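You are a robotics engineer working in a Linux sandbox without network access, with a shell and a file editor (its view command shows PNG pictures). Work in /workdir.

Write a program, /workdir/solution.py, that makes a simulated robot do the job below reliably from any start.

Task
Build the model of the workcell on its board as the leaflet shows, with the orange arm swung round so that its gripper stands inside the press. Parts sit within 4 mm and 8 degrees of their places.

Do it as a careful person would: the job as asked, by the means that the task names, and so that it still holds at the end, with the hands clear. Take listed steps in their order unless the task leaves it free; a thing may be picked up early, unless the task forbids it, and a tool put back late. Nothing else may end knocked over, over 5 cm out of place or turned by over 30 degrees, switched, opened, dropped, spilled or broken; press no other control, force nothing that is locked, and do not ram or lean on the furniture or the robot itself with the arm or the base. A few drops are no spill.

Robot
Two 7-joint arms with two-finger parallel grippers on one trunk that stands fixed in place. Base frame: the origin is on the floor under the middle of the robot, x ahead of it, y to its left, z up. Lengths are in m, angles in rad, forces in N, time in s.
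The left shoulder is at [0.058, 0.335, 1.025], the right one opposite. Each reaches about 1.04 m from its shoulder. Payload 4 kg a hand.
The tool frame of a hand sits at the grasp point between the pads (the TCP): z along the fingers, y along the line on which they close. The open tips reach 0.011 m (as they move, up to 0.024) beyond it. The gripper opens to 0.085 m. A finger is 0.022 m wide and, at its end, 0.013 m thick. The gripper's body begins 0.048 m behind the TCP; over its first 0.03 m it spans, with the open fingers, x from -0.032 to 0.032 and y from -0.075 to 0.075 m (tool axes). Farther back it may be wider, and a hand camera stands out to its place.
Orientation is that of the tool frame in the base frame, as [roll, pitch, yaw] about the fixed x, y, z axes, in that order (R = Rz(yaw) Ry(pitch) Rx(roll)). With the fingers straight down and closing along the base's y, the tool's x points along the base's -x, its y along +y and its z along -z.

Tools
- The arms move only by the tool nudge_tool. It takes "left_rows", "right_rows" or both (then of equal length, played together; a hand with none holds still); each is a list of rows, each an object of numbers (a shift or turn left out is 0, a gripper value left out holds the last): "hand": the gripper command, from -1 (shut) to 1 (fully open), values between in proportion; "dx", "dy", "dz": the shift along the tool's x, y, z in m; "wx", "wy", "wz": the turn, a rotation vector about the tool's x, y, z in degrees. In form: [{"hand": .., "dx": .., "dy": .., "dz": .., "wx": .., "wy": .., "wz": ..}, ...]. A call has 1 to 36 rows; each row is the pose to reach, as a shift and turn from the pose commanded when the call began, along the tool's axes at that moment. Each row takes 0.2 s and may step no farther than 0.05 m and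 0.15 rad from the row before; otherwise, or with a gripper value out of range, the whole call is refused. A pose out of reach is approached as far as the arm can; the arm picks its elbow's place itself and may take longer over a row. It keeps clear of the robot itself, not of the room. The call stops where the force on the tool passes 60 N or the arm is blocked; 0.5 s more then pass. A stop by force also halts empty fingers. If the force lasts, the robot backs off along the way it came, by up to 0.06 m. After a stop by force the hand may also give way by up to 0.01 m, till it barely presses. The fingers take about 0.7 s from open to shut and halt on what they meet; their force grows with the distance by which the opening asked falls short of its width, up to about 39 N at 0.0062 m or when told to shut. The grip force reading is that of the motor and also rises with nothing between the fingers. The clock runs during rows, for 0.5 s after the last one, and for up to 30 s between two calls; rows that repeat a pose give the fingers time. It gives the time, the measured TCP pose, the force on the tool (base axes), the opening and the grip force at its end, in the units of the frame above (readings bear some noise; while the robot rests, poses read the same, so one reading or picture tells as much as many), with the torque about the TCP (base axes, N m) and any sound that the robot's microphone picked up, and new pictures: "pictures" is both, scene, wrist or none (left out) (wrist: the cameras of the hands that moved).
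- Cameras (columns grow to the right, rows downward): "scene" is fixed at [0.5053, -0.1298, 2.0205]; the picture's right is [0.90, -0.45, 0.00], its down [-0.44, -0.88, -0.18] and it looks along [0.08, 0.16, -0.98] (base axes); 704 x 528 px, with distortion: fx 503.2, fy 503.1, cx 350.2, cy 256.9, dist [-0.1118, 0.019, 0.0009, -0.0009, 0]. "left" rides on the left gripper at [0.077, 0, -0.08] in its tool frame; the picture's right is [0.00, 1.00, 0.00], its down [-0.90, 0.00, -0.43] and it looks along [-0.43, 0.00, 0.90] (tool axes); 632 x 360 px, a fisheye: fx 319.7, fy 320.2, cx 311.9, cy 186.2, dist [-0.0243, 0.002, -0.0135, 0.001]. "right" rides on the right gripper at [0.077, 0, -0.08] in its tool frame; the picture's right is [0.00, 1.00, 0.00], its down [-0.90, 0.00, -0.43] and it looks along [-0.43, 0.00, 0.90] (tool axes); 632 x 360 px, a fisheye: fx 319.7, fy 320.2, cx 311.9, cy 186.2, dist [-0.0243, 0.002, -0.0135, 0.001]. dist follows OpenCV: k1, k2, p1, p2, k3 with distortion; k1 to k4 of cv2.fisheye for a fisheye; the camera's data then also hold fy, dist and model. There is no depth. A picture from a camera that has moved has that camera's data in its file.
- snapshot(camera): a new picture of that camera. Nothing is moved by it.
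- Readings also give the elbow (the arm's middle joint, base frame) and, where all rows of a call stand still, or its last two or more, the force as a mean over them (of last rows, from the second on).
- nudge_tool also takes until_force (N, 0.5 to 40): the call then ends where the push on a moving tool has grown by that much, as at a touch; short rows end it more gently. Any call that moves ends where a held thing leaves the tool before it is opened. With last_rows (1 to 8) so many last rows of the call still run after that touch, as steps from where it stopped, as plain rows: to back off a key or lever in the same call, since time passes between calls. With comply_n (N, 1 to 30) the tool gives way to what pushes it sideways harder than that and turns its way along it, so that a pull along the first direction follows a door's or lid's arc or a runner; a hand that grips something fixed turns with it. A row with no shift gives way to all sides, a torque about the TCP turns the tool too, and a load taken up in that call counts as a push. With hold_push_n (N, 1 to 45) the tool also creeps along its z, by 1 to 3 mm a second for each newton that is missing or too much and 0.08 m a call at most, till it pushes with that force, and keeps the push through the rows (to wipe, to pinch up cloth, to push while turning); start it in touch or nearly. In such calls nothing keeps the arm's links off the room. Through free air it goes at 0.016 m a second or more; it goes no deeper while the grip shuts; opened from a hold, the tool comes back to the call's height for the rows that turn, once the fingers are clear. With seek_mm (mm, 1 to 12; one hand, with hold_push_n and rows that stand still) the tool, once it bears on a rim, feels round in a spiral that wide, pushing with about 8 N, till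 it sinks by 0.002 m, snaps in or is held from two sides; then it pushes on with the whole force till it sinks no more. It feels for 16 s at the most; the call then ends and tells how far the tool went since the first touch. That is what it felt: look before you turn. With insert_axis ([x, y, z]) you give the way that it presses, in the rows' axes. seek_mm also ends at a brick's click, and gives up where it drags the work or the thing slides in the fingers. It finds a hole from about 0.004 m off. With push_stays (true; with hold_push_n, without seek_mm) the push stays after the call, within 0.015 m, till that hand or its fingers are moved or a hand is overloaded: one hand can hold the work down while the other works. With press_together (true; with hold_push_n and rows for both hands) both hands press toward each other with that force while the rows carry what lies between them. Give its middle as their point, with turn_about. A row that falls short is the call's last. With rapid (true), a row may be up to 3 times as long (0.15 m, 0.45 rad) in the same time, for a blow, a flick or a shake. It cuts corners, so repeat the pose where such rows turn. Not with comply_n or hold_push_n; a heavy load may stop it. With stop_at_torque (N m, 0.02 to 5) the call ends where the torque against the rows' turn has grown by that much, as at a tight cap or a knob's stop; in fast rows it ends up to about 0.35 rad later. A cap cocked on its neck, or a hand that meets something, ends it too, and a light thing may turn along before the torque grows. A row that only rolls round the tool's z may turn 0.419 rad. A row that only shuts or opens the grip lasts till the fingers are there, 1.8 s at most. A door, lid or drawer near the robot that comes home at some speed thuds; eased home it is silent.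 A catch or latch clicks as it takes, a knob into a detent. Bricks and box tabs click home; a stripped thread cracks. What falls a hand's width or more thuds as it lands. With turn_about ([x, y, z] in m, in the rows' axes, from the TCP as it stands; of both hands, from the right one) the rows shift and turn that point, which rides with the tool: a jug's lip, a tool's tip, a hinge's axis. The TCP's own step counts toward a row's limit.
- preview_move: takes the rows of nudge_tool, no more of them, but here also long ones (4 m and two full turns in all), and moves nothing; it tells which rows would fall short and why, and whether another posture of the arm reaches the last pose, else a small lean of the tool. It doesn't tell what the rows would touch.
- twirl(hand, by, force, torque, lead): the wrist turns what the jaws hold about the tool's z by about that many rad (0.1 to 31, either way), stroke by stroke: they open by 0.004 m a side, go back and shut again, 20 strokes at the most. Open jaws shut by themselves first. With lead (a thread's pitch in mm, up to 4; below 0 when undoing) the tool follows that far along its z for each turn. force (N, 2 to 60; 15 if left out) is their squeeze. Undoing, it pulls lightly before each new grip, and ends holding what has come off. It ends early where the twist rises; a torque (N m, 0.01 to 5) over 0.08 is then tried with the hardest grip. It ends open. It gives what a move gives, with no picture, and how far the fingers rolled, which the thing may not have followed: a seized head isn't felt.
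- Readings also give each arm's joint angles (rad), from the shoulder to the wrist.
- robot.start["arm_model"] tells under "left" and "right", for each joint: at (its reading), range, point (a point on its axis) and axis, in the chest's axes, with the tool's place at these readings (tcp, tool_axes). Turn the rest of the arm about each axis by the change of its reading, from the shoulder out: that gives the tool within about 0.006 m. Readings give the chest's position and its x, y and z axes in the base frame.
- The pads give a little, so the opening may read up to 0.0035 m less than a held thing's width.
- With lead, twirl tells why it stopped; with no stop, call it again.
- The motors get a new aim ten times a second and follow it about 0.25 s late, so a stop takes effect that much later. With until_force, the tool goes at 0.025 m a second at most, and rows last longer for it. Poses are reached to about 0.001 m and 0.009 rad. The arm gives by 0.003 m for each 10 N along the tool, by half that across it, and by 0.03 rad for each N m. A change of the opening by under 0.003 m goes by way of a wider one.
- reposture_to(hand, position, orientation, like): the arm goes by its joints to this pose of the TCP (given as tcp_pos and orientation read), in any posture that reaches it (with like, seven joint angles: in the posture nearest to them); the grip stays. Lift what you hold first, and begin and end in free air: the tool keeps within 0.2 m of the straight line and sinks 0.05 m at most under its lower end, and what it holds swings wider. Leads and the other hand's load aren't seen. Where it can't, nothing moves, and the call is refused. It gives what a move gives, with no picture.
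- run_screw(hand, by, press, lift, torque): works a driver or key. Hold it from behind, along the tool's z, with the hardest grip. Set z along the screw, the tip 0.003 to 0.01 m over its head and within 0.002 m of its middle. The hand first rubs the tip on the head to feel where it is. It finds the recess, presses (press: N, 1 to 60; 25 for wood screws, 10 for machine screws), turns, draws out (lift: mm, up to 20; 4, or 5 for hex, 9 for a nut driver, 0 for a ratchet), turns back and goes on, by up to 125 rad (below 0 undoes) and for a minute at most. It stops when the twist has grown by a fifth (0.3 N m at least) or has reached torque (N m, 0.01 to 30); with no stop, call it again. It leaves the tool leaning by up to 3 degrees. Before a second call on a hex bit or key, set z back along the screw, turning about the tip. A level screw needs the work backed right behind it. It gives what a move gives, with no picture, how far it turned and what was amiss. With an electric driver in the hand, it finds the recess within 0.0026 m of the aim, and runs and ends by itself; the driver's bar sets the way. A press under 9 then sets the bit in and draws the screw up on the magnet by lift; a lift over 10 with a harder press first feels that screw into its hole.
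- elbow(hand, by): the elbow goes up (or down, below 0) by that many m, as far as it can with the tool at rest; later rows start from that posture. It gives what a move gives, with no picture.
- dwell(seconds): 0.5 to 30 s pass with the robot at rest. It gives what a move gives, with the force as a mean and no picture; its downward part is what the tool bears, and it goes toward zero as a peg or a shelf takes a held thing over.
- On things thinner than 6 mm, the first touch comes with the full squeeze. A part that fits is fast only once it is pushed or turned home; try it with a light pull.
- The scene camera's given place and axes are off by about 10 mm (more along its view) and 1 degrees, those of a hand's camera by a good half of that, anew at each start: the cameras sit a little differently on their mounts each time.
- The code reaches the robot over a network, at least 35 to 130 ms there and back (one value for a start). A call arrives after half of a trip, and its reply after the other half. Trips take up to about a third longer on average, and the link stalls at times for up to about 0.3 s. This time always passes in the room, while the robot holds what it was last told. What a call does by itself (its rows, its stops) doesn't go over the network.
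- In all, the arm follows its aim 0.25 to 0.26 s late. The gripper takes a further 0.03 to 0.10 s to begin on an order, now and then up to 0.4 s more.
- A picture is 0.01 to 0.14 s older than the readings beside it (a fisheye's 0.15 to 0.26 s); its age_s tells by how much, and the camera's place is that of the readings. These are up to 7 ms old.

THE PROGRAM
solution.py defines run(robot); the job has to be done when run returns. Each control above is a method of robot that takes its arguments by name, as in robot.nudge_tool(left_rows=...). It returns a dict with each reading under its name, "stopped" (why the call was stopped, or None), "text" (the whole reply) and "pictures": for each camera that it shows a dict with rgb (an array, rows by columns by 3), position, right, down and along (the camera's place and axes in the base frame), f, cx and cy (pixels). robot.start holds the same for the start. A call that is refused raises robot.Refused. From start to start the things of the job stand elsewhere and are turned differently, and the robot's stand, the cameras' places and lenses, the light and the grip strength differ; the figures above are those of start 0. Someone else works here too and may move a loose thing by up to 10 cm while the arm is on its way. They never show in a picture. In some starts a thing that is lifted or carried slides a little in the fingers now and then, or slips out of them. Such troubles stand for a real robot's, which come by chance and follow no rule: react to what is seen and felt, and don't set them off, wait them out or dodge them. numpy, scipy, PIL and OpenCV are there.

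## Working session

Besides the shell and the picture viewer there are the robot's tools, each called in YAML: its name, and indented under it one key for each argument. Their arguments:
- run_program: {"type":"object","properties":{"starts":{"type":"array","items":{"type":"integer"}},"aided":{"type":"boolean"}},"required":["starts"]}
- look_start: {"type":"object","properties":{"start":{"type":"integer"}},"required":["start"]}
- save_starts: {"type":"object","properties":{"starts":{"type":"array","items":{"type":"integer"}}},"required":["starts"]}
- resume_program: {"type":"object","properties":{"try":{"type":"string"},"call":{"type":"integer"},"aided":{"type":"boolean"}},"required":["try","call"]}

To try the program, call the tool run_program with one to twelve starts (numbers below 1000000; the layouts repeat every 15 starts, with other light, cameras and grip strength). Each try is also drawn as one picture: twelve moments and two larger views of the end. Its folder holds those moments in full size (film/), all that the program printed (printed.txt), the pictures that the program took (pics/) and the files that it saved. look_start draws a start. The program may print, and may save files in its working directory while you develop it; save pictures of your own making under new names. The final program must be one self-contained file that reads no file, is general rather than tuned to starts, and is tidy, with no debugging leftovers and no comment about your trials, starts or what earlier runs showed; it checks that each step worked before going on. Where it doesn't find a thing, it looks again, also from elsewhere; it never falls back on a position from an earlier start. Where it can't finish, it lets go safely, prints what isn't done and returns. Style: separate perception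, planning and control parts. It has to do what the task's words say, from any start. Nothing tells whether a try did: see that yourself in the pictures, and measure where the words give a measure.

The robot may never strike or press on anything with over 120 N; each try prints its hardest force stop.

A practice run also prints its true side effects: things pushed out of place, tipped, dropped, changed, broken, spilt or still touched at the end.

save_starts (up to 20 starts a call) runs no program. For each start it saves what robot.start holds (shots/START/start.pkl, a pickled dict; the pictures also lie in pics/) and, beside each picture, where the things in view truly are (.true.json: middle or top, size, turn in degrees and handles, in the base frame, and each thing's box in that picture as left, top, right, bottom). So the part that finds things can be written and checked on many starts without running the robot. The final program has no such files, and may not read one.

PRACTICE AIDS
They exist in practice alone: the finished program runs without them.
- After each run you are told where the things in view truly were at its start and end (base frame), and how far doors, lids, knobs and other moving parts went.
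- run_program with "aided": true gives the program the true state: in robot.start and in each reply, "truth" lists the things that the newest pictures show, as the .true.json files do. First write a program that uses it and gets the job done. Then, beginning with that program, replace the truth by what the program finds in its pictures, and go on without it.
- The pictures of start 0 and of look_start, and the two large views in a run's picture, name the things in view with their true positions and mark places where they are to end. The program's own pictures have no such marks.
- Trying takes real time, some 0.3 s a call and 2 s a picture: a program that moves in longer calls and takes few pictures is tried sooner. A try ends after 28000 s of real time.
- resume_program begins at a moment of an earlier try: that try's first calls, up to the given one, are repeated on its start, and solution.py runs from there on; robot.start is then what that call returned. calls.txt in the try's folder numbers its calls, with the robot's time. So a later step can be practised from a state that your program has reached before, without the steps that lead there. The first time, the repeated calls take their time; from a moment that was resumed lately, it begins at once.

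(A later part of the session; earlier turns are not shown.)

```bash
cd /workdir && cat src/30_plan.py
```

```text
# ======================================================================================
# Planning
# ======================================================================================

SIDES = ("left", "right")
SHOULDERS = {"left": np.array([0.059, 0.335, 1.025]), "right": np.array([0.059, -0.335, 1.025])}
UPPER_ARM, LOWER_ARM, HAND, REACH = 0.422, 0.3147, 0.3095, 0.731
WIDEST, CAMERA = 0.085, (0.077, 0, -0.08)


@dataclass
class Pinch:
    """Where pads can bear on a part (mm): their line of closing, the width, and how far the tips pass the spots.

    A shallow bite may fall short by some more, so that a leaning finger's corner stays clear."""
    axis: int
    width: float
    spots: list
    bite: float
    cost: float = 0.0
    short: int = 4


def around(*spots):
    """The spots, mirrored in x and y."""
    return sorted({(x, y, spot[2]) for spot in spots for x, y in both(*spot[:2])})


PINCHES = {
    "conveyor": [Pinch(0, 41.6, [(0, 0, 44)], 14), Pinch(0, 41.6, around((0, 25, 44)), 14, 1.5),
                 Pinch(2, 49.6, around((5, 18, 24.8)), 10, 2), Pinch(2, 53.3, around((5, 48, 26.6)), 10, 3),
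                 Pinch(0, 42, around((0, 25, 1.5)), 10, 3)],
    "vat": [Pinch(0, 49.8, [(0, 0, 72)], 14), Pinch(1, 59.6, [(0, 0, 72)], 14, 0.3),
            Pinch(0, 49.8, [(0, 0, 55)], 14, 1), Pinch(1, 59.6, [(0, 0, 55)], 14, 1.3),
            Pinch(0, 49.8, [(0, 0, 25)], 14, 2), Pinch(1, 59.6, [(0, 0, 25)], 14, 2.3)],
    "press": [Pinch(0, 43.2, [(0, 0, 63.5)], 5.5), Pinch(0, 48, around((0, 31, 100)), 14, 1.5),
              Pinch(0, 49.6, around((0, 18, 42), (0, 0, 42)), 12, 1), Pinch(1, 71.7, [(0, 0, 42)], 12, 2),
              Pinch(1, 70, around((20, 0, 90)), 10, 2)],
    "fence": [Pinch(1, 4, around((aside, 0, z)), 12, (aside / 40) ** 2 + (88 - z) / 50)
              for aside in (0, 15, 30) for z in (88, 78)]
    + [Pinch(2, 16, around((0, 7, 8), (20, 7, 8)), 4.5, 1, 12)],
    "pedestal": [Pinch(axis, 43.8, [(0, 0, z)], 5.5, cost) for axis in (0, 1) for z, cost in ((16.5, 0), (6, 2))],
    "arm": [Pinch(1, 17.5, [(-11, 0, 50)], 5.5)] + [Pinch(axis, 37.8, [(0, 0, 15)], 6, 2) for axis in (0, 1)],
    "forearm": [Pinch(1, 19.3, [(0, 0, 9)], 6), Pinch(1, 14.3, [(-28, 0, 8)], 5, 1.5),
                Pinch(1, 14.3, [(-48, 0, 6.5)], 5, 3), Pinch(2, 13.6, [(-48, 0, 6.8)], 5, 2)],
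    "gripper": [Pinch(1, 17.5, [(0, 0, 8)], 5), Pinch(1, 35.3, [(-55, 0, 4.5)], 3, 2.5, 8),
                Pinch(2, 10.6, [(-55, y, 5.3) for y in (-5, 5)], 9, 2)],
    "crown": [Pinch(0, 53.8, [(0, 0, 11)], 7), Pinch(0, 53.8, around((0, 20, 11)), 7, 2),
              Pinch(2, 19.6, around((18, 0, 9.8), (18, 25, 9.8)), 12, 3)],
    "cabinet": [Pinch(0, 23.6, [(0, 0, 26)], 11), Pinch(1, 51.5, [(0, 0, 26)], 11, 0.5),
                Pinch(1, 51.5, around((4, 0, 14), (4, 0, 26)), 8, 2, 0), Pinch(2, 39.5, around((4, 12, 20)), 8, 3, 0)]}


@dataclass
class Grip:
    """A way to hold a part: the tool's pose in the part's frame."""
    pose: np.ndarray
    spot: np.ndarray
    width: float
    cost: float


@dataclass
class Transfer:
    """One carry: to the part's place if it is final, else to a spot to stand on or to the hand of an onward carry.

    The hand comes at a twist to the part, which the closing pads then take out."""
    name: str
    side: str
    grip: Grip
    opening: float
    goal: np.ndarray
    start: np.ndarray = None
    twist: float = 0.0
    final: bool = False
    onward: "Transfer" = None

    def aligned(self, pose):
        """The part's pose once the pads have closed on it."""
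        return turned(pose, self.twist, apply(pose, self.grip.spot))


def in_boxes(points, boxes, margin=0.0):
    """For each box, whether any of the points lies in it or within a margin (mm) of it."""
    margin = np.asarray(margin) * MM
    return ((points[:, None] > boxes[:, 0] - margin) & (points[:, None] < boxes[:, 1] + margin)).all(2).any(0)


@functools.cache
def grips(kind):
    """All grips at which the shut hand touches the part with its pads, and with nothing else."""
    shape, found = SHAPES[kind], []
    for pinch in PINCHES[kind]:
        width, closing = pinch.width * MM, np.eye(3)[pinch.axis]
        boxes, shorts = hand_boxes(width), range(0, 1 + pinch.short * (pinch.bite < 10), 2)
        for spot, angle in itertools.product(np.array(pinch.spots) * MM, np.radians(np.arange(0, 360, 5))):
            fingers = spin(closing * angle) @ np.roll(closing, 1)
            for line, short in itertools.product((closing, -closing), shorts):
                pose = frame(spot + fingers * ((pinch.bite - short) * MM - fingertip(width)),
                             rotation=np.c_[np.cross(line, fingers), line, fingers])
                if (not in_boxes(apply(inverse(pose), shape.face_points), boxes, -0.8).any()
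                        and in_boxes(apply(inverse(pose), shape.points), boxes[:2], [-1.5, 1.5, -1.5]).all()):
                    found.append(Grip(pose, spot, width, pinch.cost + short / pinch.bite))
    return found


@functools.cache
def hand_points(gap):
    """Points all over the hand, in its tool frame."""
    points = []
    for number, (low, high) in enumerate(hand_boxes(gap)):
        counts = np.ceil((high - low) / ((5 if number < 2 else 9) * MM)).astype(int) + 1
        cells = np.indices(counts).reshape(3, -1).T
        points.append(low + (high - low) * cells[((cells == 0) | (cells == counts - 1)).any(1)] / (counts - 1))
    return np.vstack(points)


def excess(value, easy, limit):
    """A cost that is 0 up to an easy value, 1 at the limit and infinite beyond it."""
    share = np.maximum((value - easy) / (limit - easy), 0)
    return np.where(share > 1, np.inf, share ** 2)


def strain(side, tools):
    """A cost for how near an arm with its elbow up comes to its limits at each of some tool poses."""
    def angle(a, b):
        return np.degrees(np.arccos(np.clip((a * b).sum(-1), -1, 1)))

    camera, closing, fingers, places = np.moveaxis(tools[..., :3, :], -1, 0)
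    reach = places - HAND * fingers - SHOULDERS[side]
    length, along = np.linalg.norm(reach, axis=-1), unit(reach)
    across = unit(np.cross(UP, along))
    bend = np.arccos(np.minimum((length ** 2 + LOWER_ARM ** 2 - UPPER_ARM ** 2) / (2 * length * LOWER_ARM), 1))
    lower_arm = along * np.cos(bend)[..., None] + np.cross(across, along) * np.sin(bend)[..., None]
    hinge, flex, lean = unit(np.cross(lower_arm, fingers)), angle(lower_arm, fingers), angle(fingers, -UP)
    return (excess(length, 0.70, REACH) + excess(angle(across, hinge), 70, 110) + excess(flex, 35, 12)
            + excess(flex, 100, 113) + excess(angle(-hinge, closing), 110, 155)
            + excess(angle(closing, -np.eye(3)[1]), 100, 140) + 2.5 * excess(lean, 0, 78)
            + excess(angle(camera, UP), 90, 135))


def within_reach(side, tool):
    """The tool pose, drawn level toward the shoulder if it is too far out."""
    reach = tool[:3, 3] - HAND * tool[:3, 2] - SHOULDERS[side]
    room = np.sqrt(max(REACH ** 2 - reach[2] ** 2, 0.1))
    return shifted(tool, np.r_[unit(reach[:2]) * min(room - np.linalg.norm(reach[:2]), 0), 0])


def way_back(tools):
    """The direction in which the hand leaves a part."""
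    return unit(0.4 * UP - tools[..., :3, 2])


def backed_off(tool, shape, pose):
    """The tool pose, drawn back till the fingertips are clear of a part."""
    tips, way = apply(tool, [0, 0, fingertip(0)]), way_back(tool)
    return shifted(tool, way * max(((apply(pose, shape.corners) - tips) @ way).max() + 15 * MM, 45 * MM))


def drawn_back(tool, distance):
    return shifted(tool, -distance * tool[:3, 2])


def release_gap(grip):
    return min(grip.width + 13 * MM, WIDEST)


def taking_gap(grip):
    return min(grip.width + 22 * MM, WIDEST)


def cheapest(bounds, cost_of):
    """The least of some results (cost, ...) that are slow to work out, given a lower bound for each cost."""
    best = (np.inf,)
    for index in np.argsort(bounds):
        if bounds[index] >= best[0]:
            break
        best = min(best, cost_of(index), key=lambda result: result[0])
    return best


class HeightMap:
    """The top of some things over a grid."""

    CELL = 2 * MM

    def __init__(self, things, floor=0.0):
        points = np.vstack([np.zeros((1, 3)) + [*BENCH[:, :2].mean(0), floor]]
                           + [apply(pose, shape.points) for shape, pose in things])
        self.origin = points[:, :2].min(0) - 20 * self.CELL
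        cells = np.round((points[:, :2] - self.origin) / self.CELL).astype(int)
        self.heights, self.grown = np.full(cells.max(0) + 20, floor, np.float32), {}
        np.maximum.at(self.heights, tuple(cells.T), points[:, 2])

    def lack(self, points, margin, headroom=None):
        """How far the points would have to rise to keep a margin (mm) from the things."""
        if margin not in self.grown:
            size = 2 * round(margin * MM / self.CELL) + 1
            self.grown[margin] = cv2.dilate(self.heights, cv2.getStructuringElement(cv2.MORPH_ELLIPSE, (size, size)))
        i, j = np.clip(((points[:, :2] - self.origin) / self.CELL + 0.5).astype(int), 0, np.array(self.heights.shape) - 1).T
        return (self.grown[margin][i, j] - points[:, 2]).max() + (margin if headroom is None else headroom) * MM


def blend(start, heading, end, count):
    """Tool poses from one to another, the heading going on from the given one and the wrist going straight."""
    first, first_swing = heading_and_swing(start)
    last, last_swing = heading_and_swing(end)
    first = heading + wrap(first - heading)
    poses = []
    for share in np.linspace(0, 1, count + 1):
        rotation = attitude(first + (last - first) * share, first_swing + (last_swing - first_swing) * share)
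        place, fingers = (start[:3, 2:] + (end[:3, 2:] - start[:3, 2:]) * share).T[::-1]
        poses.append(frame(place + HAND * (rotation[:, 2] - fingers) * [1, 1, 0], rotation=rotation))
    return poses


def obstacles(scene):
    """The top of all that is on the bench. While a part is missing, it might be anywhere."""
    unknown = max([2 * shape_of(name).radius for name in JOINTS if name not in scene.poses and name != scene.held],
                  default=0)
    return HeightMap(scene.things() + [(SHAPES["board"], scene.poses["board"])], scene.table + min(unknown, 0.13))


def route(scene, side, start, heading, end, points):
    """Legs of tool poses that go up, across and down, as low as is clear for points that ride with the tool."""
    turn = abs(heading_and_swing(end)[0] - heading) + np.degrees(np.linalg.norm(start[:3, 2] - end[:3, 2]))
    count = int(max(np.linalg.norm(end[:3, 3] - start[:3, 3]) / 0.015, turn / 4)) + 1
    across = [within_reach(side, pose) for pose in blend(start, heading, end, count)]
    if scene:
        things = obstacles(scene)
        for _ in range(3):
            height = max(pose[2, 3] + things.lack(apply(pose, points), 20) for pose in across)
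            across = [within_reach(side, shifted(pose, UP * max(height - pose[2, 3], 0))) for pose in across]

    def upright(tool, top):
        return [within_reach(side, shifted(tool, UP * rise)) for rise in np.linspace(0, top[2, 3] - tool[2, 3], 8)[1:-1]]

    legs = [[start, *upright(start, across[0]), across[0]], across, [across[-1], *upright(end, across[-1])[::-1], end]]
    return [leg for leg in legs if leg is across or np.linalg.norm(leg[0] - leg[-1]) > MM]


def lookout(scene, side, mount, target, distance, heading=0, lean=25):
    """A free tool pose from which the hand's camera looks at a point, as nearly as the arm reaches."""
    rotation = leaning(heading, lean)
    tool = within_reach(side, frame(target - rotation @ (mount[:3, 3] + mount[:3, 2] * distance), rotation=rotation))
    rise = obstacles(scene).lack(apply(tool, hand_points(WIDEST)), 20) if scene else 0
    return within_reach(side, shifted(tool, UP * max(rise, 0)))


class Options:
    """The ways to take a part, or to put it down, by arm, grip and variant: lower bounds, and costs on demand."""

    def __init__(self, bounds, result):
        self.bounds = bounds.min(2)
        self.best = functools.cache(
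            lambda arm, number: cheapest(bounds[arm, number], functools.partial(result, arm, number)))


class Planner:
    """Chooses how to carry one part: straight to its place, by way of a spot to stand on, or from hand to hand."""

    REGRIP, FLIP, HANDOVER = 4.0, 8.0, 10.0
    TURNS = np.array([frame(rotation=turn) for turn in Rotation.random(6000, 0).as_matrix()])

    def __init__(self, scene, name, barred=()):
        self.scene, self.name, self.kind, self.shape = scene, name, kind_of(name), shape_of(name)
        base = JOINTS[name].base
        self.base = [(shape_of(base), scene.poses[base])] * (base != "board")
        self.floor = HeightMap([(SHAPES["board"], scene.poses["board"])], scene.table)
        self.clutter = HeightMap(scene.things(name, base))
        self.grips = grips(self.kind)
        self.grip_poses = np.array([grip.pose for grip in self.grips])
        self.grip_costs = np.tile([grip.cost for grip in self.grips], (2, 1))
        for old in barred:
            self.grip_costs[SIDES.index(old.side)] += 3 * (np.abs(self.grip_poses - old.grip.pose).max((1, 2)) < 0.1)

    def _crowding(self, points):
        if self.floor.lack(points, 4, 1.2) > 0:
            return np.inf
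        return next((cost for margin, cost in ((20, 0), (14, 0.2), (10, 0.6), (7, 1.5), (4, 4))
                     if self.clutter.lack(points, margin) <= 0), np.inf)

    def _access(self, side, grip, opening, pose, outline):
        """The cost of the hand's way in to a part, or out from it."""
        tool = pose @ grip.pose
        back = backed_off(tool, self.shape, pose)
        if np.linalg.norm(within_reach(side, back) - back) > 3 * MM:
            return np.inf
        points = apply(tool, hand_points(round(opening, 3)))
        points = np.vstack([points + (back - tool)[:3, 3] * share for share in (0, 0.4, 1)])
        if outline.lack(points, 4, 1.5) > 0:
            return np.inf
        return self._crowding(np.vstack([points, apply(tool, hand_points(round(grip.width, 3)))]))

    def _strains(self, tools):
        """Costs by arm for tool poses near the table, where the pads should close about level."""
        corners = np.array([corner for low, high in hand_boxes(0.04) for corner in itertools.product(*zip(low, high))])
        lowest = (tools[..., 2, :3] @ corners.T).min(-1) + tools[..., 2, 3]
        costs = np.where(lowest > self.scene.table - 3 * MM, excess(np.abs(tools[..., 2, 1]), 0.1, 0.6), np.inf)
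        return np.array([costs + strain(side, tools) for side in SIDES])

    def _picks(self, start, most_twist=0):
        """The Options to take the part from a pose."""
        outline = functools.cache(lambda: HeightMap([(self.shape, start), *self.base]))
        spots = apply(start, [grip.spot for grip in self.grips])
        twists = np.arange(-most_twist, most_twist + 1, 10)
        tools = np.array([frame(yaw=twist) @ start for twist in twists]) @ self.grip_poses[:, None]
        tools[..., :3, 3] += spots[:, None] - np.stack([apply(frame(yaw=twist), spots) for twist in twists], 1)
        bounds = self._strains(tools) + self.grip_costs[..., None] + np.abs(twists) / (25 if self.kind == "fence" else 8)

        def result(arm, number, variant):
            grip, twist, cost = self.grips[number], twists[variant], bounds[arm, number, variant]
            poses = [turned(start, twist * share, spots[number]) for share in (0.5, 1)]
            if twist:
                cost += self._crowding(np.vstack([apply(pose, self.shape.edge_points) for pose in poses]) + 4 * MM * UP)
            openings = np.minimum(np.array([taking_gap(grip), release_gap(grip)]) + abs(twist) * MM, WIDEST)
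            return cheapest([cost, cost + 0.5], lambda k: (
                cost + 0.5 * k + self._access(SIDES[arm], grip, openings[k], poses[1], outline()),
                dict(start=start, twist=twist, opening=openings[k])))

        return Options(bounds, result)

    def _places(self, goals):
        """The Options to put the part in one of some (pose, cost, is final) goals."""
        poses, costs, finals = map(np.array, zip(*goals))
        outline = functools.cache(lambda variant: HeightMap([(self.shape, poses[variant]), *self.base]))
        bounds = self._strains(poses @ self.grip_poses[:, None]) + costs
        if self.name == "gripper":  # It is fitted by sight through its socket, so the camera has to be above that.
            bounds[:, np.outer(unit((self.grip_poses @ [*CAMERA, 1])[:, :3])[:, 2] < 0.94, finals)] = np.inf

        def result(arm, number, variant):
            grip = self.grips[number]
            access = self._access(SIDES[arm], grip, release_gap(grip), poses[variant], outline(variant))
            return bounds[arm, number, variant] + access, dict(goal=poses[variant], final=finals[variant])

        return Options(bounds, result)

    def _single_handed(self, picks, places):
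        """The cost and the Transfer of the best carry by one hand."""
        def carry(index):
            arm, number = divmod(index, len(self.grips))
            pick = picks.best(arm, number)
            place = places.best(arm, number) if pick[0] < np.inf else pick
            if place[0] == np.inf:
                return place
            return pick[0] + place[0], Transfer(self.name, SIDES[arm], self.grips[number], **pick[1], **place[1])

        return cheapest((picks.bounds + places.bounds).ravel(), carry)

    def _assorted(self, options, arm):
        """Some of an arm's options whose grips differ well from each other, as (grip, cost, details)."""
        found = []
        for number in np.argsort(options.bounds[arm])[:np.isfinite(options.bounds[arm]).sum()]:
            differences = np.abs(self.grip_poses[found] - self.grip_poses[number]) * [1, 1, 1, 20]
            if (differences.max((1, 2)) > 0.2).all() and options.best(arm, number)[0] < np.inf:
                found.append(number)
        return [(self.grips[number], *options.best(arm, number)) for number in found]

    def _meeting(self, arm, giving, taking):
        """The cost and the pose in which an arm best holds the part up for the other hand."""
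        boxes = np.vstack([hand_boxes(taking.width), hand_boxes(taking_gap(taking))])
        boxes[:, 0, 2] -= 0.03
        giver = np.vstack([hand_points(round(gap, 3)) for gap in (giving.width, release_gap(giving))])
        if in_boxes(apply(inverse(taking.pose) @ giving.pose, giver), boxes, 7).any():
            return (np.inf,)
        poses = self.TURNS @ frame(-(giving.spot + taking.spot) / 2)
        poses = poses[poses[:, 1, :3] @ unit((giving.pose - taking.pose)[:3, 2]) * (2 * arm - 1) > 0.85]
        points = np.vstack([self.shape.edge_points, apply(giving.pose, giver), apply(taking.pose, hand_points(WIDEST))])

        def cost_of(poses):
            return sum(strain(SIDES[hand], poses @ drawn_back(grip.pose, back)) / 4
                       for hand, grip in ((arm, giving), (1 - arm, taking)) for back in (0, 0.1))

        def at(aside):
            there = poses + frame([*self.scene.poses["board"][:2, 3] + [0, aside], self.scene.table + 0.1]) - np.eye(4)
            pose = there[cost_of(there).argmin()]
            rise = max(heights.lack(apply(pose, points), 30) for heights in (self.floor, self.clutter))
            pose = shifted(pose, UP * max(rise, 0))
            return cost_of(pose) + 5 * (pose[2, 3] - self.scene.table), pose

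        return min(map(at, (-0.3, -0.2, -0.1)), key=lambda result: result[0])

    def _two_handed(self, picks, places):
        """The cost and the Transfer of the best carry with a handover."""
        pairs = [(arm, pick, place) for arm in range(2)
                 for pick, place in itertools.product(self._assorted(picks, arm), self._assorted(places, 1 - arm))
                 if -0.8 < pick[0].pose[:3, 2] @ place[0].pose[:3, 2] < 0.3]
        bounds = [self.HANDOVER + pick[1] + place[1] + place[0].cost for _, pick, place in pairs]

        def carry(index):
            arm, (giving, _, pick), (taking, _, place) = pairs[index]
            cost, *pose = self._meeting(arm, giving, taking)
            onward = Transfer(self.name, SIDES[1 - arm], taking, taking_gap(taking), **place)
            return bounds[index] + cost, pose and Transfer(self.name, SIDES[arm], giving, goal=pose[0], onward=onward, **pick)

        return cheapest(bounds, carry)

    def _stages(self):
        """Poses in which the part can be stood: on the open middle of the board, or where parts have stood."""
        board, stages, things = self.scene.poses["board"], [], HeightMap(self.scene.things(self.name))
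        spots = [*apply(board, [(x * MM, 30 * MM, 0) for x in (-30, 20, 70)]), *self.scene.spots]
        for spot, yaw in itertools.product(spots, yaw_of(board) + np.arange(0, 360, 30)):
            pose = frame(spot, yaw) @ frame(-self.shape.middle * [1, 1, 0])
            points = apply(pose, self.shape.edge_points)
            feet = apply(inverse(board), points[points[:, 2] < spot[2] + MM] - 2 * MM * UP)
            flat = (SHAPES["board"].depth(feet) < 0).all() or spot[2] < board[2, 3] - 5 * MM
            if flat and things.lack(points, 14) < 0 and self.floor.lack(points, 10, 0) < MM:
                stages.append(pose)
        return stages

    def put_back(self, transfer):
        """A pose in which a held part can be put down with the grip that it is in; by choice, where it was."""
        def cost_of(pose):
            return (self._strains(pose @ transfer.grip.pose)[SIDES.index(transfer.side)]
                    + np.linalg.norm(step_between(transfer.goal, pose))
                    + self._access(transfer.side, transfer.grip, release_gap(transfer.grip), pose,
                                   HeightMap([(self.shape, pose)])))

        start = transfer.goal if transfer.start is None else transfer.aligned(transfer.start)
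        if transfer.start is not None and not self.scene.at_goal(self.name, start[:3, 3]):
            return start
        return min([start, *self._stages()], key=lambda pose: 99 if pose is start else cost_of(pose))

    def transfer(self):
        """The first carry of the cheapest way to the part's place, or None."""
        def turning(pose):
            return np.linalg.norm(step_between(start, pose)[3:]) / 1.5

        start, goal = self.scene.poses[self.name], self.scene.goal(self.name)
        finals = [goal @ frame(yaw=turn) for turn in range(0, 360, PERIODS[self.kind])]
        goals = [(pose, turning(pose) + self.FLIP * (number > 0 and tilt_of(start) < 135), True)
                 for number, pose in enumerate(finals)]
        most_twist = 0 if self.scene.on_board(start[:3, 3]) else 60 if self.kind == "fence" else 20
        picks, places = self._picks(start, most_twist), self._places(goals)
        best = self._single_handed(picks, places)
        if best[0] > 2 * self.REGRIP:
            stages = [stage for stage in self._stages() if np.linalg.norm(stage - start) > 0.03]
            costs = [self.REGRIP + turning(stage) + self._single_handed(self._picks(stage), places)[0] for stage in stages]
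            places = self._places(goals + [(stage, cost, False) for stage, cost in zip(stages, costs) if cost < np.inf])
            best = self._single_handed(picks, places)
        if best[0] > 2 * self.HANDOVER:
            best = min(best, self._two_handed(picks, places), key=lambda result: result[0])
        self.cost = best[0]
        return best[1] if best[0] < np.inf else None
```

```bash
cd /workdir && cat dev/trace.py dev/mess.py dev/r.py dev/build.sh dev/ed.py; ls dev
```

```text
import pickle as _pk, time as _tm, traceback as _tb
np.set_printoptions(suppress=True,precision=2,linewidth=220)
_T={'t':0,'n':0,'pic':0,'views':[],'j':[]}; _log=open('trace.txt','w'); _print=print
def _say(*a): _print(f"[{_T['n']:3d} {_T['t']:5.1f}]",*a,file=_log,flush=True)
def print(*a): _print(*a); _say('**',*a)
def _wrap(cls,name,after):
    old=getattr(cls,name)
    def new(self,*a,**k):
        r=old(self,*a,**k); after(self,r,*a,**k); return r
    setattr(cls,name,new)
class _Rob:
    def __init__(s,r): s.r=r; s.start=r.start; s.Refused=r.Refused
    def __getattr__(s,n):
        def f(**k):
            r=getattr(s.r,n)(**k); _T['n']+=1; _T['t']=r.get('t',_T['t']); _T['truth']=r.get('truth') or _T.get('truth')
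            side='left' if 'left_rows' in k else 'right'
            extra=[l for l in r['text'].split('\n') if l and not l.startswith(('left_','right_','chest','t:','truth')) and not l.startswith('done') and 'joints allow' not in l]
            if n=='nudge_tool' and (r['stopped'] or 'hold_push_n' in k or 'until_force' in k or any(w in ' '.join(extra) for w in ('reach','short','sound','click','thud'))):
                _say('  call',{a:b for a,b in k.items() if 'rows' not in a and 'axis' not in a},np.array(r[side+'_tcp_pos'])*1e3,'F',r[side+'_force'],'M',r[side+'_torque'],'gap',r[side+'_finger_gap'],' | '.join(extra).replace('the force on the tool changed by as much as was asked; the commanded pose now lies on the row\'s line, as far along as the tool got','touch').replace('; the commanded pose is now the measured one','')[:250])
            if n=='reposture_to': print('reposture',k['hand'])
            if n=='nudge_tool': _T['j'].append((_T['n'],side,*r[side+'_joint angles'],*r[side+'_tcp_pos'],*r[side+'_orientation']))
            return r
        return f
import weakref as _wr
def _keep(v):
    box=[v.pose]; _boxes[v]=box; return box
_boxes=_wr.WeakKeyDictionary()
def _setattr(s,k,v):
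    object.__setattr__(s,k,v)
    if k=='pose' and s in _boxes: _boxes[s][0]=v
View.__setattr__=_setattr
def _d(a,b): s=step_between(a,b); return np.r_[s[:3]*1e3,np.degrees(s[3:])]
def _look(s,v): _T['views'].append(dict(n=_T['n'],side=s.side,rgb=v.rgb,f=v.focal,c=v.centre,bend=v.bend,tool=v.tool,gap=v.gap,view=_keep(v),truth=_T.get('truth'),poses=dict(_B.scene.poses) if _B.scene else None,load=(_B.load.name,_B.load.place) if _B.load else None))
_wrap(Arm,'look',_look)
_fp=fit_pose
def fit_pose(views,shape,pose,*a,**k):
    f=_fp(views,shape,pose,*a,**k); import sys; who=sys._getframe(1).f_code.co_name; who2=sys._getframe(2).f_code.co_name
    if (who=='check' and len(a[-1])==4) or (who=='follow_from_aside' and len(a[-1])==3) or who=='unsettled' or (who=='refit' and who2!='gone'): _say('  fit',who,who2,[n for n in SHAPES if SHAPES[n] is shape][0],f'{f.support:.2f}/{f.count}',_d(pose,f.pose))
    return f
_wrap(Load,'__init__',lambda s,r,name,view,exp,st,o:_say('load',name,f'{s.support:.2f} gap {view.gap*1e3:.1f}',_d(exp,s.seen_from(view.pose)),'in tool',(inverse(view.tool)@s.seen_from(view.pose))[:3,3]*1e3))
_N={'model press':'press','model press crown':'crown','model cabinet':'cabinet','model vat':'vat','model conveyor':'conveyor','model fence':'fence','model pedestal':'pedestal','orange model arm':'arm','orange model forearm':'forearm','model gripper':'gripper'}
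def _err(name,P):
    m=apply(P,shape_of(name).middle); c=[t for t in _T.get('truth') or () if _N.get(t['name'])==kind_of(name)]
    if not c: return ''
    t=min(c,key=lambda t:np.linalg.norm(m-t['centre'])); return f"ERR {(m-t['centre'])*1e3} tilt {tilt_of(P):.1f}/{t['tilt']}"
_wrap(Builder,'_measure',lambda s,r,arm,t,w:_say(' measure',_d(r[1],r[0]),_err(t.name,r[0])))
_fo=Load.follow
def _follow(s,v):
    a=s.seen_from(v.pose); r=_fo(s,v); d=_d(a,s.seen_from(v.pose))
    if not r or np.abs(d).max()>1e-6: print(s.name,'SLID' if r else 'no marks',d)
    return r
Load.follow=_follow
_ck=Scene.check
def _check(s,n,views,*a):
    r=_ck(s,n,views,*a); _say('check',n,r,len(views),*((_d(s.nearest_goal(n,s.poses[n]),s.poses[n]),_err(n,s.poses[n])) if n in s.poses else ())); return r
Scene.check=_check
_wrap(Builder,'_line_up',lambda s,r,*a,**k:_say(' seated tool',r[:3,3]*1e3))
_wrap(Builder,'survey',lambda s,r:_say('survey',{n:(p[:3,3]*1e3).round(1).tolist()+[round(float(yaw_of(p)),1)] for n,p in s.scene.poses.items()}))
_wrap(Scene,'find',lambda s,r,n,rel,fallen=False:fallen and _say('find',n,r,*((s.poses[n][:3,3]*1e3,s.poses[n][:3,2],yaw_of(s.poses[n]),_err(n,s.poses[n])) if r else ())))
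def _desc(t,P):
    a=t.aligned(P)@t.grip.pose; b=t.goal@t.grip.pose; d=lambda T:np.linalg.norm(T[:3,3]-HAND*T[:3,2]-SHOULDERS[t.side])*1e3; ln=lambda T:np.degrees(np.arccos(min(1,-T[2,2])))*np.sign(T[2,0])
    return f"{t.side} c0 w{t.grip.width*1e3:.0f} s{t.grip.spot*1e3} tw{t.twist} lean{ln(a):.0f}>{ln(b):.0f} h{heading_and_swing(a)[0]:.0f}>{heading_and_swing(b)[0]:.0f} r{d(a):.0f}>{d(b):.0f} final {t.final}"+(' => '+_desc(t.onward,t.goal) if t.onward else '')
def _plan(s,t):
    if t is None: return _say('plan none')
    _say('PLAN',s.name,_desc(t,s.scene.poses[s.name]).replace('c0',f'c{s.cost:.1f}',1))
_loc=locate
def locate(view,shape,pose,*a):
    r=_loc(view,shape,pose,*a); _say(' locate',_d(pose,r),_err(_B.load.name,r)); return r
_wrap(Planner,'transfer',_plan)
def _home(s,r,v):
    try: F,G=_tp('forearm'),_tp('gripper'); _say(' shows_peg',r,'true rel',(inverse(F@frame((-.093,0,.0042)))@G)[:3,3]*1e3,round(tilt_of(F)))
    except Exception: _say(' shows_peg',r)
_wrap(Load,'shows_peg',_home)
def _tp(name):
    t=[t for t in _T['truth'] if _N.get(t['name'])==name][0]
    return frame(t['centre'],t['yaw'],spin([0,-np.radians(t['tilt']),0]))@frame(-SHAPES[name].middle)
_st=Scene.steady
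def _steady(s,v,*a):
    b=s.board_seen; p=v.pose; _st(s,v,*a)
    if v.pose is p: _say('  not steadied')
    if s.board_seen is not b: _say('** board moved',_d(b,s.board_seen))
Scene.steady=_steady
_bi=Builder.__init__
def _init(s,r):
    global _B; _B=s; _bi(s,r)
Builder.__init__=_init
_run=run
def run(robot):
    try: _run(_Rob(robot))
    except Exception: print(_tb.format_exc()[-900:])
    finally:
        for d in _T['views']: d['pose']=d.pop('view')[0]
        _pk.dump(dict(views=_T['views'],joints=_T['j'],mounts={k:a.mount for k,a in _B.arms.items()}),open('log.pkl','wb')); _print('cpu',round(_tm.process_time()),'MB',__import__('resource').getrusage(0).ru_maxrss//1024)

_rng=np.random.default_rng(7); _messed=set(); _stp=Builder._step
def _step(s,name,barred):
    sc=s.scene
    if name in MESS and name not in _messed and all(n in sc.poses for n in JOINTS):
        _messed.add(name); rng=np.random.default_rng(int(sc.poses[name][0,3]*1e3)+SEED)
        P=Planner(sc,name); start=sc.poses[name]; sh=shape_of(name); best=None
        picks=P._picks(start,60 if 'fence' in name else 20)
        opts=[(a,*o) for a in range(2) for o in P._assorted(picks,a)]; opts.sort(key=lambda o:o[2]); opts=opts[:8]
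        for _ in range(3000):
            a,g,c,d=opts[rng.integers(len(opts))]; ax=rng.uniform(0,2*np.pi); ang=np.radians(rng.uniform(*MESS[name]))
            mid=apply(start,sh.middle); G=moved(turned(start,d['twist'],mid),np.r_[-0.04*(mid[0]>0.8),0,0,ang*np.cos(ax),ang*np.sin(ax),0],mid)
            pts=np.vstack([apply(G,sh.points),apply(G@g.pose,hand_points(WIDEST))]); G=shifted(G,UP*max(P.floor.lack(pts,22),P.clutter.lack(pts,22)))
            if apply(G,sh.corners)[:,2].min()<sc.table+0.05 and strain(SIDES[a],G@g.pose)<4: best=Transfer(name,SIDES[a],g,goal=G,**d); break
        if best:
            arm=s._use(best.side); s._take(arm,best); s._carry(arm,best.goal); arm.set_gap(min(best.grip.width+0.04,WIDEST)); _say('MESSED',name,round(np.degrees(ang)))
            s.load=sc.held=None; s._lose(name,arm.tool[:3,3]); arm.move([within_reach(arm.side,shifted(arm.tool,way_back(arm.tool)*0.06))],0.015); return
    return _stp(s,name,barred)
Builder._step=_step
Builder.ATTEMPTS=9
SEED=0
MESS={n:(55,110) for n in ('conveyor','press','vat','right fence','left fence','pedestal','arm','forearm','gripper','crown','cabinet')}
from lib import *
def load(run):
    D=pickle.load(open(sorted(glob.glob(f'/workdir/runs/{run}*'))[0]+'/log.pkl','rb')); D['by']={d['n']:d for d in D['views']}
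    B=[d for d in D['views'] if d['poses']][0]['poses']['board']
    for side in SIDES:
        w=wood_colour([view(d) for d in D['views'] if d['side']==side and not d['poses']],B)
        for d in D['views']:
            if d['side']==side: d['wood']=w
    return D
def view(d): return View(dict(rgb=d['rgb'],f=d['f'][0],fy=d['f'][1],cx=d['c'][0],cy=d['c'][1],dist=d['bend']),d['tool'],d['gap'],d['pose'],d.get('wood'))
def show(d,z=1,names=None,lone=True,tag=None):
    v=view(d); items=[(shape_of(n),p) for n,p in (d['poses'] or {}).items() if n not in('board','leaflet') and (names is None or n in names)]
    if d['load']: items.append((shape_of(d['load'][0]),v.pose@d['load'][1]))
    return overlay(v,items,z=z,crop=False,lone=lone,tag=tag or str(d['n']))
def truth(d,word): return [(t['name'],t['centre'],t['size'],t['yaw'],t['tilt']) for t in d['truth'] or () if word in t['name']]
if __name__=='__main__':
    D=load(sys.argv[1]); pack([show(D['by'][int(n)],z=float(sys.argv[2])) for n in sys.argv[3:]],W=1910)
def tp(d,name):
    t=[t for t in d['truth'] if NAMES.get(t['name'])==name][0]
    return frame(t['centre'],t['yaw'],spin([0,-np.radians(t['tilt']),0]))@frame(-SHAPES[name].middle)
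#!/bin/sh
cd /workdir && cat src/*.py "$@" > solution.py && python -c "import ast;ast.parse(open('solution.py').read())" && wc -l solution.py
def sub(p,a,b,n=1):
    p='/workdir/'+p; s=open(p).read(); assert s.count(a)>=1,(p,a); open(p,'w').write(s.replace(a,b,n))
def between(p,a,b,new):
    p='/workdir/'+p; s=open(p).read(); i=s.index(a); j=s.index(b,i) if b else len(s); open(p,'w').write(s[:i]+new+s[j:])
b1.py
b2.py
base.py
build.sh
c1.py
c2.py
c3.py
c4.pkl
c4.py
cam.py
dims.py
e1.py
e2.py
ed.py
lib.py
m1.py
m2.py
meas.py
mess.py
p0.py
p1.py
p2.py
p3.py
p4.py
q1.py
q2.py
q3.py
q4.py
q5.py
r.py
s1.py
s2.py
s3.py
s4.py
s5.py
s6.py
s7.py
s8.py
s9.py
sheet.py
subset.py
t1.py
t2.py
t3.py
t4.py
t5.py
t6.py
t7.py
t8.py
trace.py
u1.py
u2.py
u3.py
u4.py
u5.py
w1.py
w10.py
w2.py
w3.py
w4.py
w5.py
w6.py
w7.py
w8.py
w9.py
x1.py
x_a.py
x_base.py
x_survey.py
```

```bash
cd /workdir && ls runs/022_start47; grep -n -A60 'MESSED cabinet' runs/022_start47/trace.txt | grep -v '  fit\| call' | cut -c1-220; echo; grep -v '  fit\| call' runs/022_start47/trace.txt | tail -50 | cut -c1-200
```

```text
calls.txt
film
film.png
log.pkl
pics
printed.txt
solution.py
trace.txt
231:[655 1169.2] MESSED cabinet 56
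232-[663 1178.2] find cabinet True [547.17 366.51 751.9 ] [ 0.58  0.82 -0.  ] -125.1730669404939 ERR [-0.45 -0.35 -0.1 ] tilt 90.0/90
233-[663 1178.2] PLAN cabinet left c5.8 w52 s[ 4.  0. 26.] tw0 lean-35>55 h55>90 r643>688 final True
236-[670 1189.3] load cabinet 0.72 gap 52.0 [ 0.68 -0.45  0.88 -0.05  0.08 -0.31] in tool [-19.48   0.75  28.72]
237-[675 1198.4]   not steadied
239-[675 1198.4]  measure [-0.81  1.6  20.1   0.35  0.24  0.07] ERR [ 0.95 -1.16 -1.2 ] tilt 0.4/0
240-[678 1201.2]   not steadied
242-[678 1201.2]  measure [ 1.02 -0.9  11.7   0.35  0.21  0.02] ERR [ 0.77 -0.66  0.4 ] tilt 0.4/0
243-[681 1203.5]   not steadied
244-[681 1203.5] ** cabinet SLID [ 0.02  9.91 -3.86 12.74 -0.03  0.15]
246-[681 1203.5]  measure [-0.47  9.9   5.19 13.11  0.13  0.59] ERR [ 1.29  4.79 -5.57] tilt 13.1/0
247-[685 1212.0] ** cabinet SLID [ -0.15  -8.73   3.3  -12.44   0.13  -0.19]
249-[685 1212.0]  measure [ -0.7   -8.36  14.11 -12.36  -0.19  -0.89] ERR [ 0.35 -0.49 -2.61] tilt 12.4/13
250-[689 1220.2]   not steadied
251-[689 1220.2] ** cabinet SLID [ 0.05  9.3  -1.49 12.49 -0.01  0.1 ]
253-[689 1220.2]  measure [-0.21  7.65  7.5  12.29  0.29  0.15] ERR [-0.01  3.29 -6.25] tilt 12.3/1
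254-[689 1220.2]  seated tool [638.96 223.15 911.43]
259-[696 1236.1] check cabinet False 1 [ -1.79  -1.02   3.27 -17.14   5.54   2.13] ERR [ -0.93 -17.33   3.  ] tilt 18.0/90
260-[696 1236.1] ** cabinet: it does not show in its place
262-[710 1263.2] check cabinet False 4 [ -0.94  -1.14  -5.78 -16.8    0.85  -0.52] ERR [ -1.53 -17.59  -5.93] tilt 16.9/90
263-[710 1263.2] PLAN cabinet left c1.6 w52 s[ 0.  0. 26.] tw0 lean-7>10 h89>90 r615>629 final True
265-[714 1275.0] ** cabinet: it does not show where it was
267-[728 1299.8] check cabinet False 4 [ -1.02  -1.44  -6.82 -16.42   1.64  -0.54] ERR [ -1.35 -18.02  -6.93] tilt 16.5/90
268-[728 1299.8] PLAN cabinet left c1.7 w52 s[ 0.  0. 26.] tw0 lean4>20 h89>90 r627>640 final True
271-[736 1317.7] load cabinet 0.53 gap 52.6 [ 0.01  1.6  -0.18 -0.01 -0.02 -1.11] in tool [-5.04 -0.06 35.8 ]
273-[741 1322.8]  measure [-1.71  0.85 20.69 -0.27  0.01  0.28] ERR [-0.61 -8.21 -9.61] tilt 0.3/74
275-[744 1325.8]  measure [-0.22  0.5  11.05 -0.06  0.03 -0.16] ERR [-1.12 -8.64 -9.25] tilt 0.1/74
276-[744 1325.8]  seated tool [641.34 229.61 905.65]
280-[750 1334.0] check cabinet True 1 [ 1.53  0.39 -0.03 -0.    0.02  0.14] ERR [ 0.62 -5.77  2.67] tilt 0.0/73

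[681 1203.5]   not steadied
[681 1203.5] ** cabinet SLID [ 0.02  9.91 -3.86 12.74 -0.03  0.15]
[681 1203.5]  measure [-0.47  9.9   5.19 13.11  0.13  0.59] ERR [ 1.29  4.79 -5.57] tilt 13.1/0
[685 1212.0] ** cabinet SLID [ -0.15  -8.73   3.3  -12.44   0.13  -0.19]
[685 1212.0]  measure [ -0.7   -8.36  14.11 -12.36  -0.19  -0.89] ERR [ 0.35 -0.49 -2.61] tilt 12.4/13
[689 1220.2]   not steadied
[689 1220.2] ** cabinet SLID [ 0.05  9.3  -1.49 12.49 -0.01  0.1 ]
[689 1220.2]  measure [-0.21  7.65  7.5  12.29  0.29  0.15] ERR [-0.01  3.29 -6.25] tilt 12.3/1
[689 1220.2]  seated tool [638.96 223.15 911.43]
[696 1236.1] check cabinet False 1 [ -1.79  -1.02   3.27 -17.14   5.54   2.13] ERR [ -0.93 -17.33   3.  ] tilt 18.0/90
[696 1236.1] ** cabinet: it does not show in its place
[710 1263.2] check cabinet False 4 [ -0.94  -1.14  -5.78 -16.8    0.85  -0.52] ERR [ -1.53 -17.59  -5.93] tilt 16.9/90
[710 1263.2] PLAN cabinet left c1.6 w52 s[ 0.  0. 26.] tw0 lean-7>10 h89>90 r615>629 final True
[714 1275.0] ** cabinet: it does not show where it was
[728 1299.8] check cabinet False 4 [ -1.02  -1.44  -6.82 -16.42   1.64  -0.54] ERR [ -1.35 -18.02  -6.93] tilt 16.5/90
[728 1299.8] PLAN cabinet left c1.7 w52 s[ 0.  0. 26.] tw0 lean4>20 h89>90 r627>640 final True
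[736 1317.7] load cabinet 0.53 gap 52.6 [ 0.01  1.6  -0.18 -0.01 -0.02 -1.11] in tool [-5.04 -0.06 35.8 ]
[741 1322.8]  measure [-1.71  0.85 20.69 -0.27  0.01  0.28] ERR [-0.61 -8.21 -9.61] tilt 0.3/74
[744 1325.8]  measure [-0.22  0.5  11.05 -0.06  0.03 -0.16] ERR [-1.12 -8.64 -9.25] tilt 0.1/74
[744 1325.8]  seated tool [641.34 229.61 905.65]
[750 1334.0] check cabinet True 1 [ 1.53  0.39 -0.03 -0.    0.02  0.14] ERR [ 0.62 -5.77  2.67] tilt 0.0/73
[765 1362.1] check cabinet False 4 [  0.82  -8.43   4.25 -21.63  -1.09   0.41] ERR [-0.49 -7.31  5.56] tilt 21.7/73
[765 1362.1] ** cabinet: it is out of place
[765 1362.1] PLAN cabinet left c1.1 w52 s[ 0.  0. 26.] tw0 lean-2>20 h91>90 r614>640 final True
[773 1380.2] load cabinet 0.46 gap 52.3 [ 0.01  1.14 -0.14 -0.01 -0.   -0.14] in tool [-6.52 -0.05 34.02]
[778 1385.4]  measure [-1.11 -0.57 22.05  0.06 -0.04  0.15] ERR [-1.04 -3.75  4.75] tilt 0.1/51
[781 1388.4]  measure [-0.53  0.26  9.32 -0.22  0.1   0.03] ERR [-1.26 -3.5   4.91] tilt 0.3/52
[781 1388.4]  seated tool [642.42 231.84 905.48]
[786 1394.5]  measure [ 0.44 -2.11 13.38 -0.16  0.14 -0.23] ERR [-1.18 -4.25  4.91] tilt 0.3/52
[789 1397.0]  measure [ 0.4   1.56 10.16 -0.14  0.18 -0.1 ] ERR [-1.04 -4.38  4.65] tilt 0.3/52
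[792 1400.3]  measure [ 0.06 -0.53  9.86 -0.17  0.07  0.35] ERR [-1.41 -3.46  4.35] tilt 0.2/52
[792 1400.3]  seated tool [642.   232.52 903.84]
[798 1423.5]  measure [ 2.07 -0.02 11.7  -0.11  0.21 -0.37] ERR [-1.35 -3.97  4.19] tilt 0.3/52
[801 1426.8]  measure [ 0.11  2.01 10.11 -0.12  0.22  0.82] ERR [-0.82 -3.52  4.54] tilt 0.3/52
[804 1430.1]  measure [ 0.14  0.2   9.36 -0.11  0.25  1.52] ERR [-0.72 -4.41  4.84] tilt 0.3/52
[804 1430.1]  seated tool [641.33 231.9  905.54]
[810 1453.7]  measure [-3.85  0.75 12.92 -0.15  0.13  0.41] ERR [-1.23 -3.58  4.4 ] tilt 0.2/52
[813 1457.3]  measure [ 0.25 -0.52 10.36 -0.12  0.23 -1.44] ERR [-1.01 -3.91  4.77] tilt 0.3/52
[813 1457.3]  seated tool [640.67 232.02 904.24]
[819 1480.7]  measure [ 0.14 -1.13 11.7  -0.05 -0.06 -2.3 ] ERR [-1.   -3.36  4.05] tilt 0.1/51
[822 1485.1]  measure [0.06 0.11 9.79 0.03 0.15 2.08] ERR [-0.89 -4.28  4.15] tilt 0.1/52
[822 1485.1]  seated tool [641.46 232.99 904.21]
[828 1508.5]  measure [-1.69 -1.96 12.17  0.3   0.19  0.45] ERR [-1.13 -4.38  4.52] tilt 0.3/51
[831 1512.3]  measure [ 0.03  0.41 10.    0.38  0.43 -2.02] ERR [-0.77 -4.16  4.33] tilt 0.5/51
[831 1512.3]  seated tool [640.04 230.89 904.8 ]
[841 1543.4] ** cabinet: it does not go in
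[841 1543.4] PLAN cabinet left c0.2 w24 s[ 0.  0. 26.] tw0 lean0>0 h-0>-0 r517>620 final True
[845 1549.4] ** cabinet: it does not show where it was
[845 1549.4] ** Stopped: the cabinet could not be fitted
[847 1552.7] ** Not fitted: cabinet
```

```bash
cd /workdir/dev && cat lib.py | head -60; python r.py 022_start47 1 670 678 681 685 689 696
```

```text
import glob,json,pickle,sys,time
from PIL import Image,ImageDraw
for _f in sorted(glob.glob('/workdir/src/*.py')): exec(compile(open(_f).read(),_f,'exec'))
np.set_printoptions(suppress=True,precision=2,linewidth=200)
_NOM=frame([0.077,0,-0.08],rotation=np.array([[0,1,0],[-0.903,0,-0.4296],[-0.4296,0,0.903]]).T)
X0=dict(left=[-0.3,0,-9.2,-19.5,-0.5,-1.8],right=[5.8,1.2,3.2,-0.7,2.8,-1.3])
def mkview(p,side,gap=0.085):
    R=Rotation.from_matrix(np.array([p['right'],p['down'],p['along']]).T).as_matrix(); T=frame(p['position'],rotation=R); x=np.array(X0[side])*1e-3
    return View(p,T@inverse(_NOM),gap,T@frame(x[:3],rotation=spin(x[3:])),np.array([5,.2,-.33]))
def pic(n,side,run='005_start2'):
    f=f'/workdir/runs/{run}/pics/{n:03d}_{side}'; p=json.load(open(f+'.json')); p['rgb']=np.array(Image.open(f+'.png').convert('RGB')); return mkview(p,side)
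NAMES={'model press':'press','model press crown':'crown','model cabinet':'cabinet','model vat':'vat','model conveyor':'conveyor','model fence':'fence','model pedestal':'pedestal','orange model arm':'arm','orange model forearm':'forearm','model gripper':'gripper','layout board':'board','model leaflet':'leaflet'}
def truepose(t):
    n=NAMES[t['name']]; T=frame(t['centre'],t['yaw']); return n,T@frame(-SHAPES[n].middle)
def overlay(view,items,z=3,pad=12,crop=True,lone=False,tag='',gain=1.0,maxw=None):
    os=[edges_of(view,s,T,[o for o in items if o[1] is not T],lone) for s,T in items]
    px=np.vstack([o.pixels for o in os]) if crop else np.zeros((0,2))
    if len(px): lo=np.maximum(px.min(0)-pad,0).astype(int); hi=np.minimum(px.max(0)+pad,[632,360]).astype(int)
    else: lo=np.array([0,0]); hi=np.array([632,360])
    if maxw: z=maxw/max(hi-lo)
    im=cv2.resize(view.rgb[lo[1]:hi[1],lo[0]:hi[0]],None,fx=z,fy=z,interpolation=cv2.INTER_CUBIC); im=(255*(im/255.)**(1/gain)).astype(np.uint8)
    for o in os:
        off,w=o.match(2)
        for p,a,b in zip((o.pixels-lo+.5)*z-.5,off,w):
            cv2.circle(im,tuple((p*16).astype(int)),14,(0,255,0) if abs(a)<.8 and b>.1 else (255,0,255),-1,cv2.LINE_AA,4)
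    cv2.putText(im,tag,(3,12),0,0.45,(255,255,0),1,cv2.LINE_AA); return im
def pack(ims,out='/workdir/v/a.png',W=1900):
    x=y=h=0; pl=[]
    for im in ims:
        if x+im.shape[1]>W: x=0;y+=h+4;h=0
        pl.append((x,y,im)); x+=im.shape[1]+4; h=max(h,im.shape[0])
    C=np.zeros((y+h,max(x+im.shape[1] for x,y,im in pl),3),np.uint8)
    for x,y,im in pl: C[y:y+im.shape[0],x:x+im.shape[1]]=im
    Image.fromarray(C).save(out)
```

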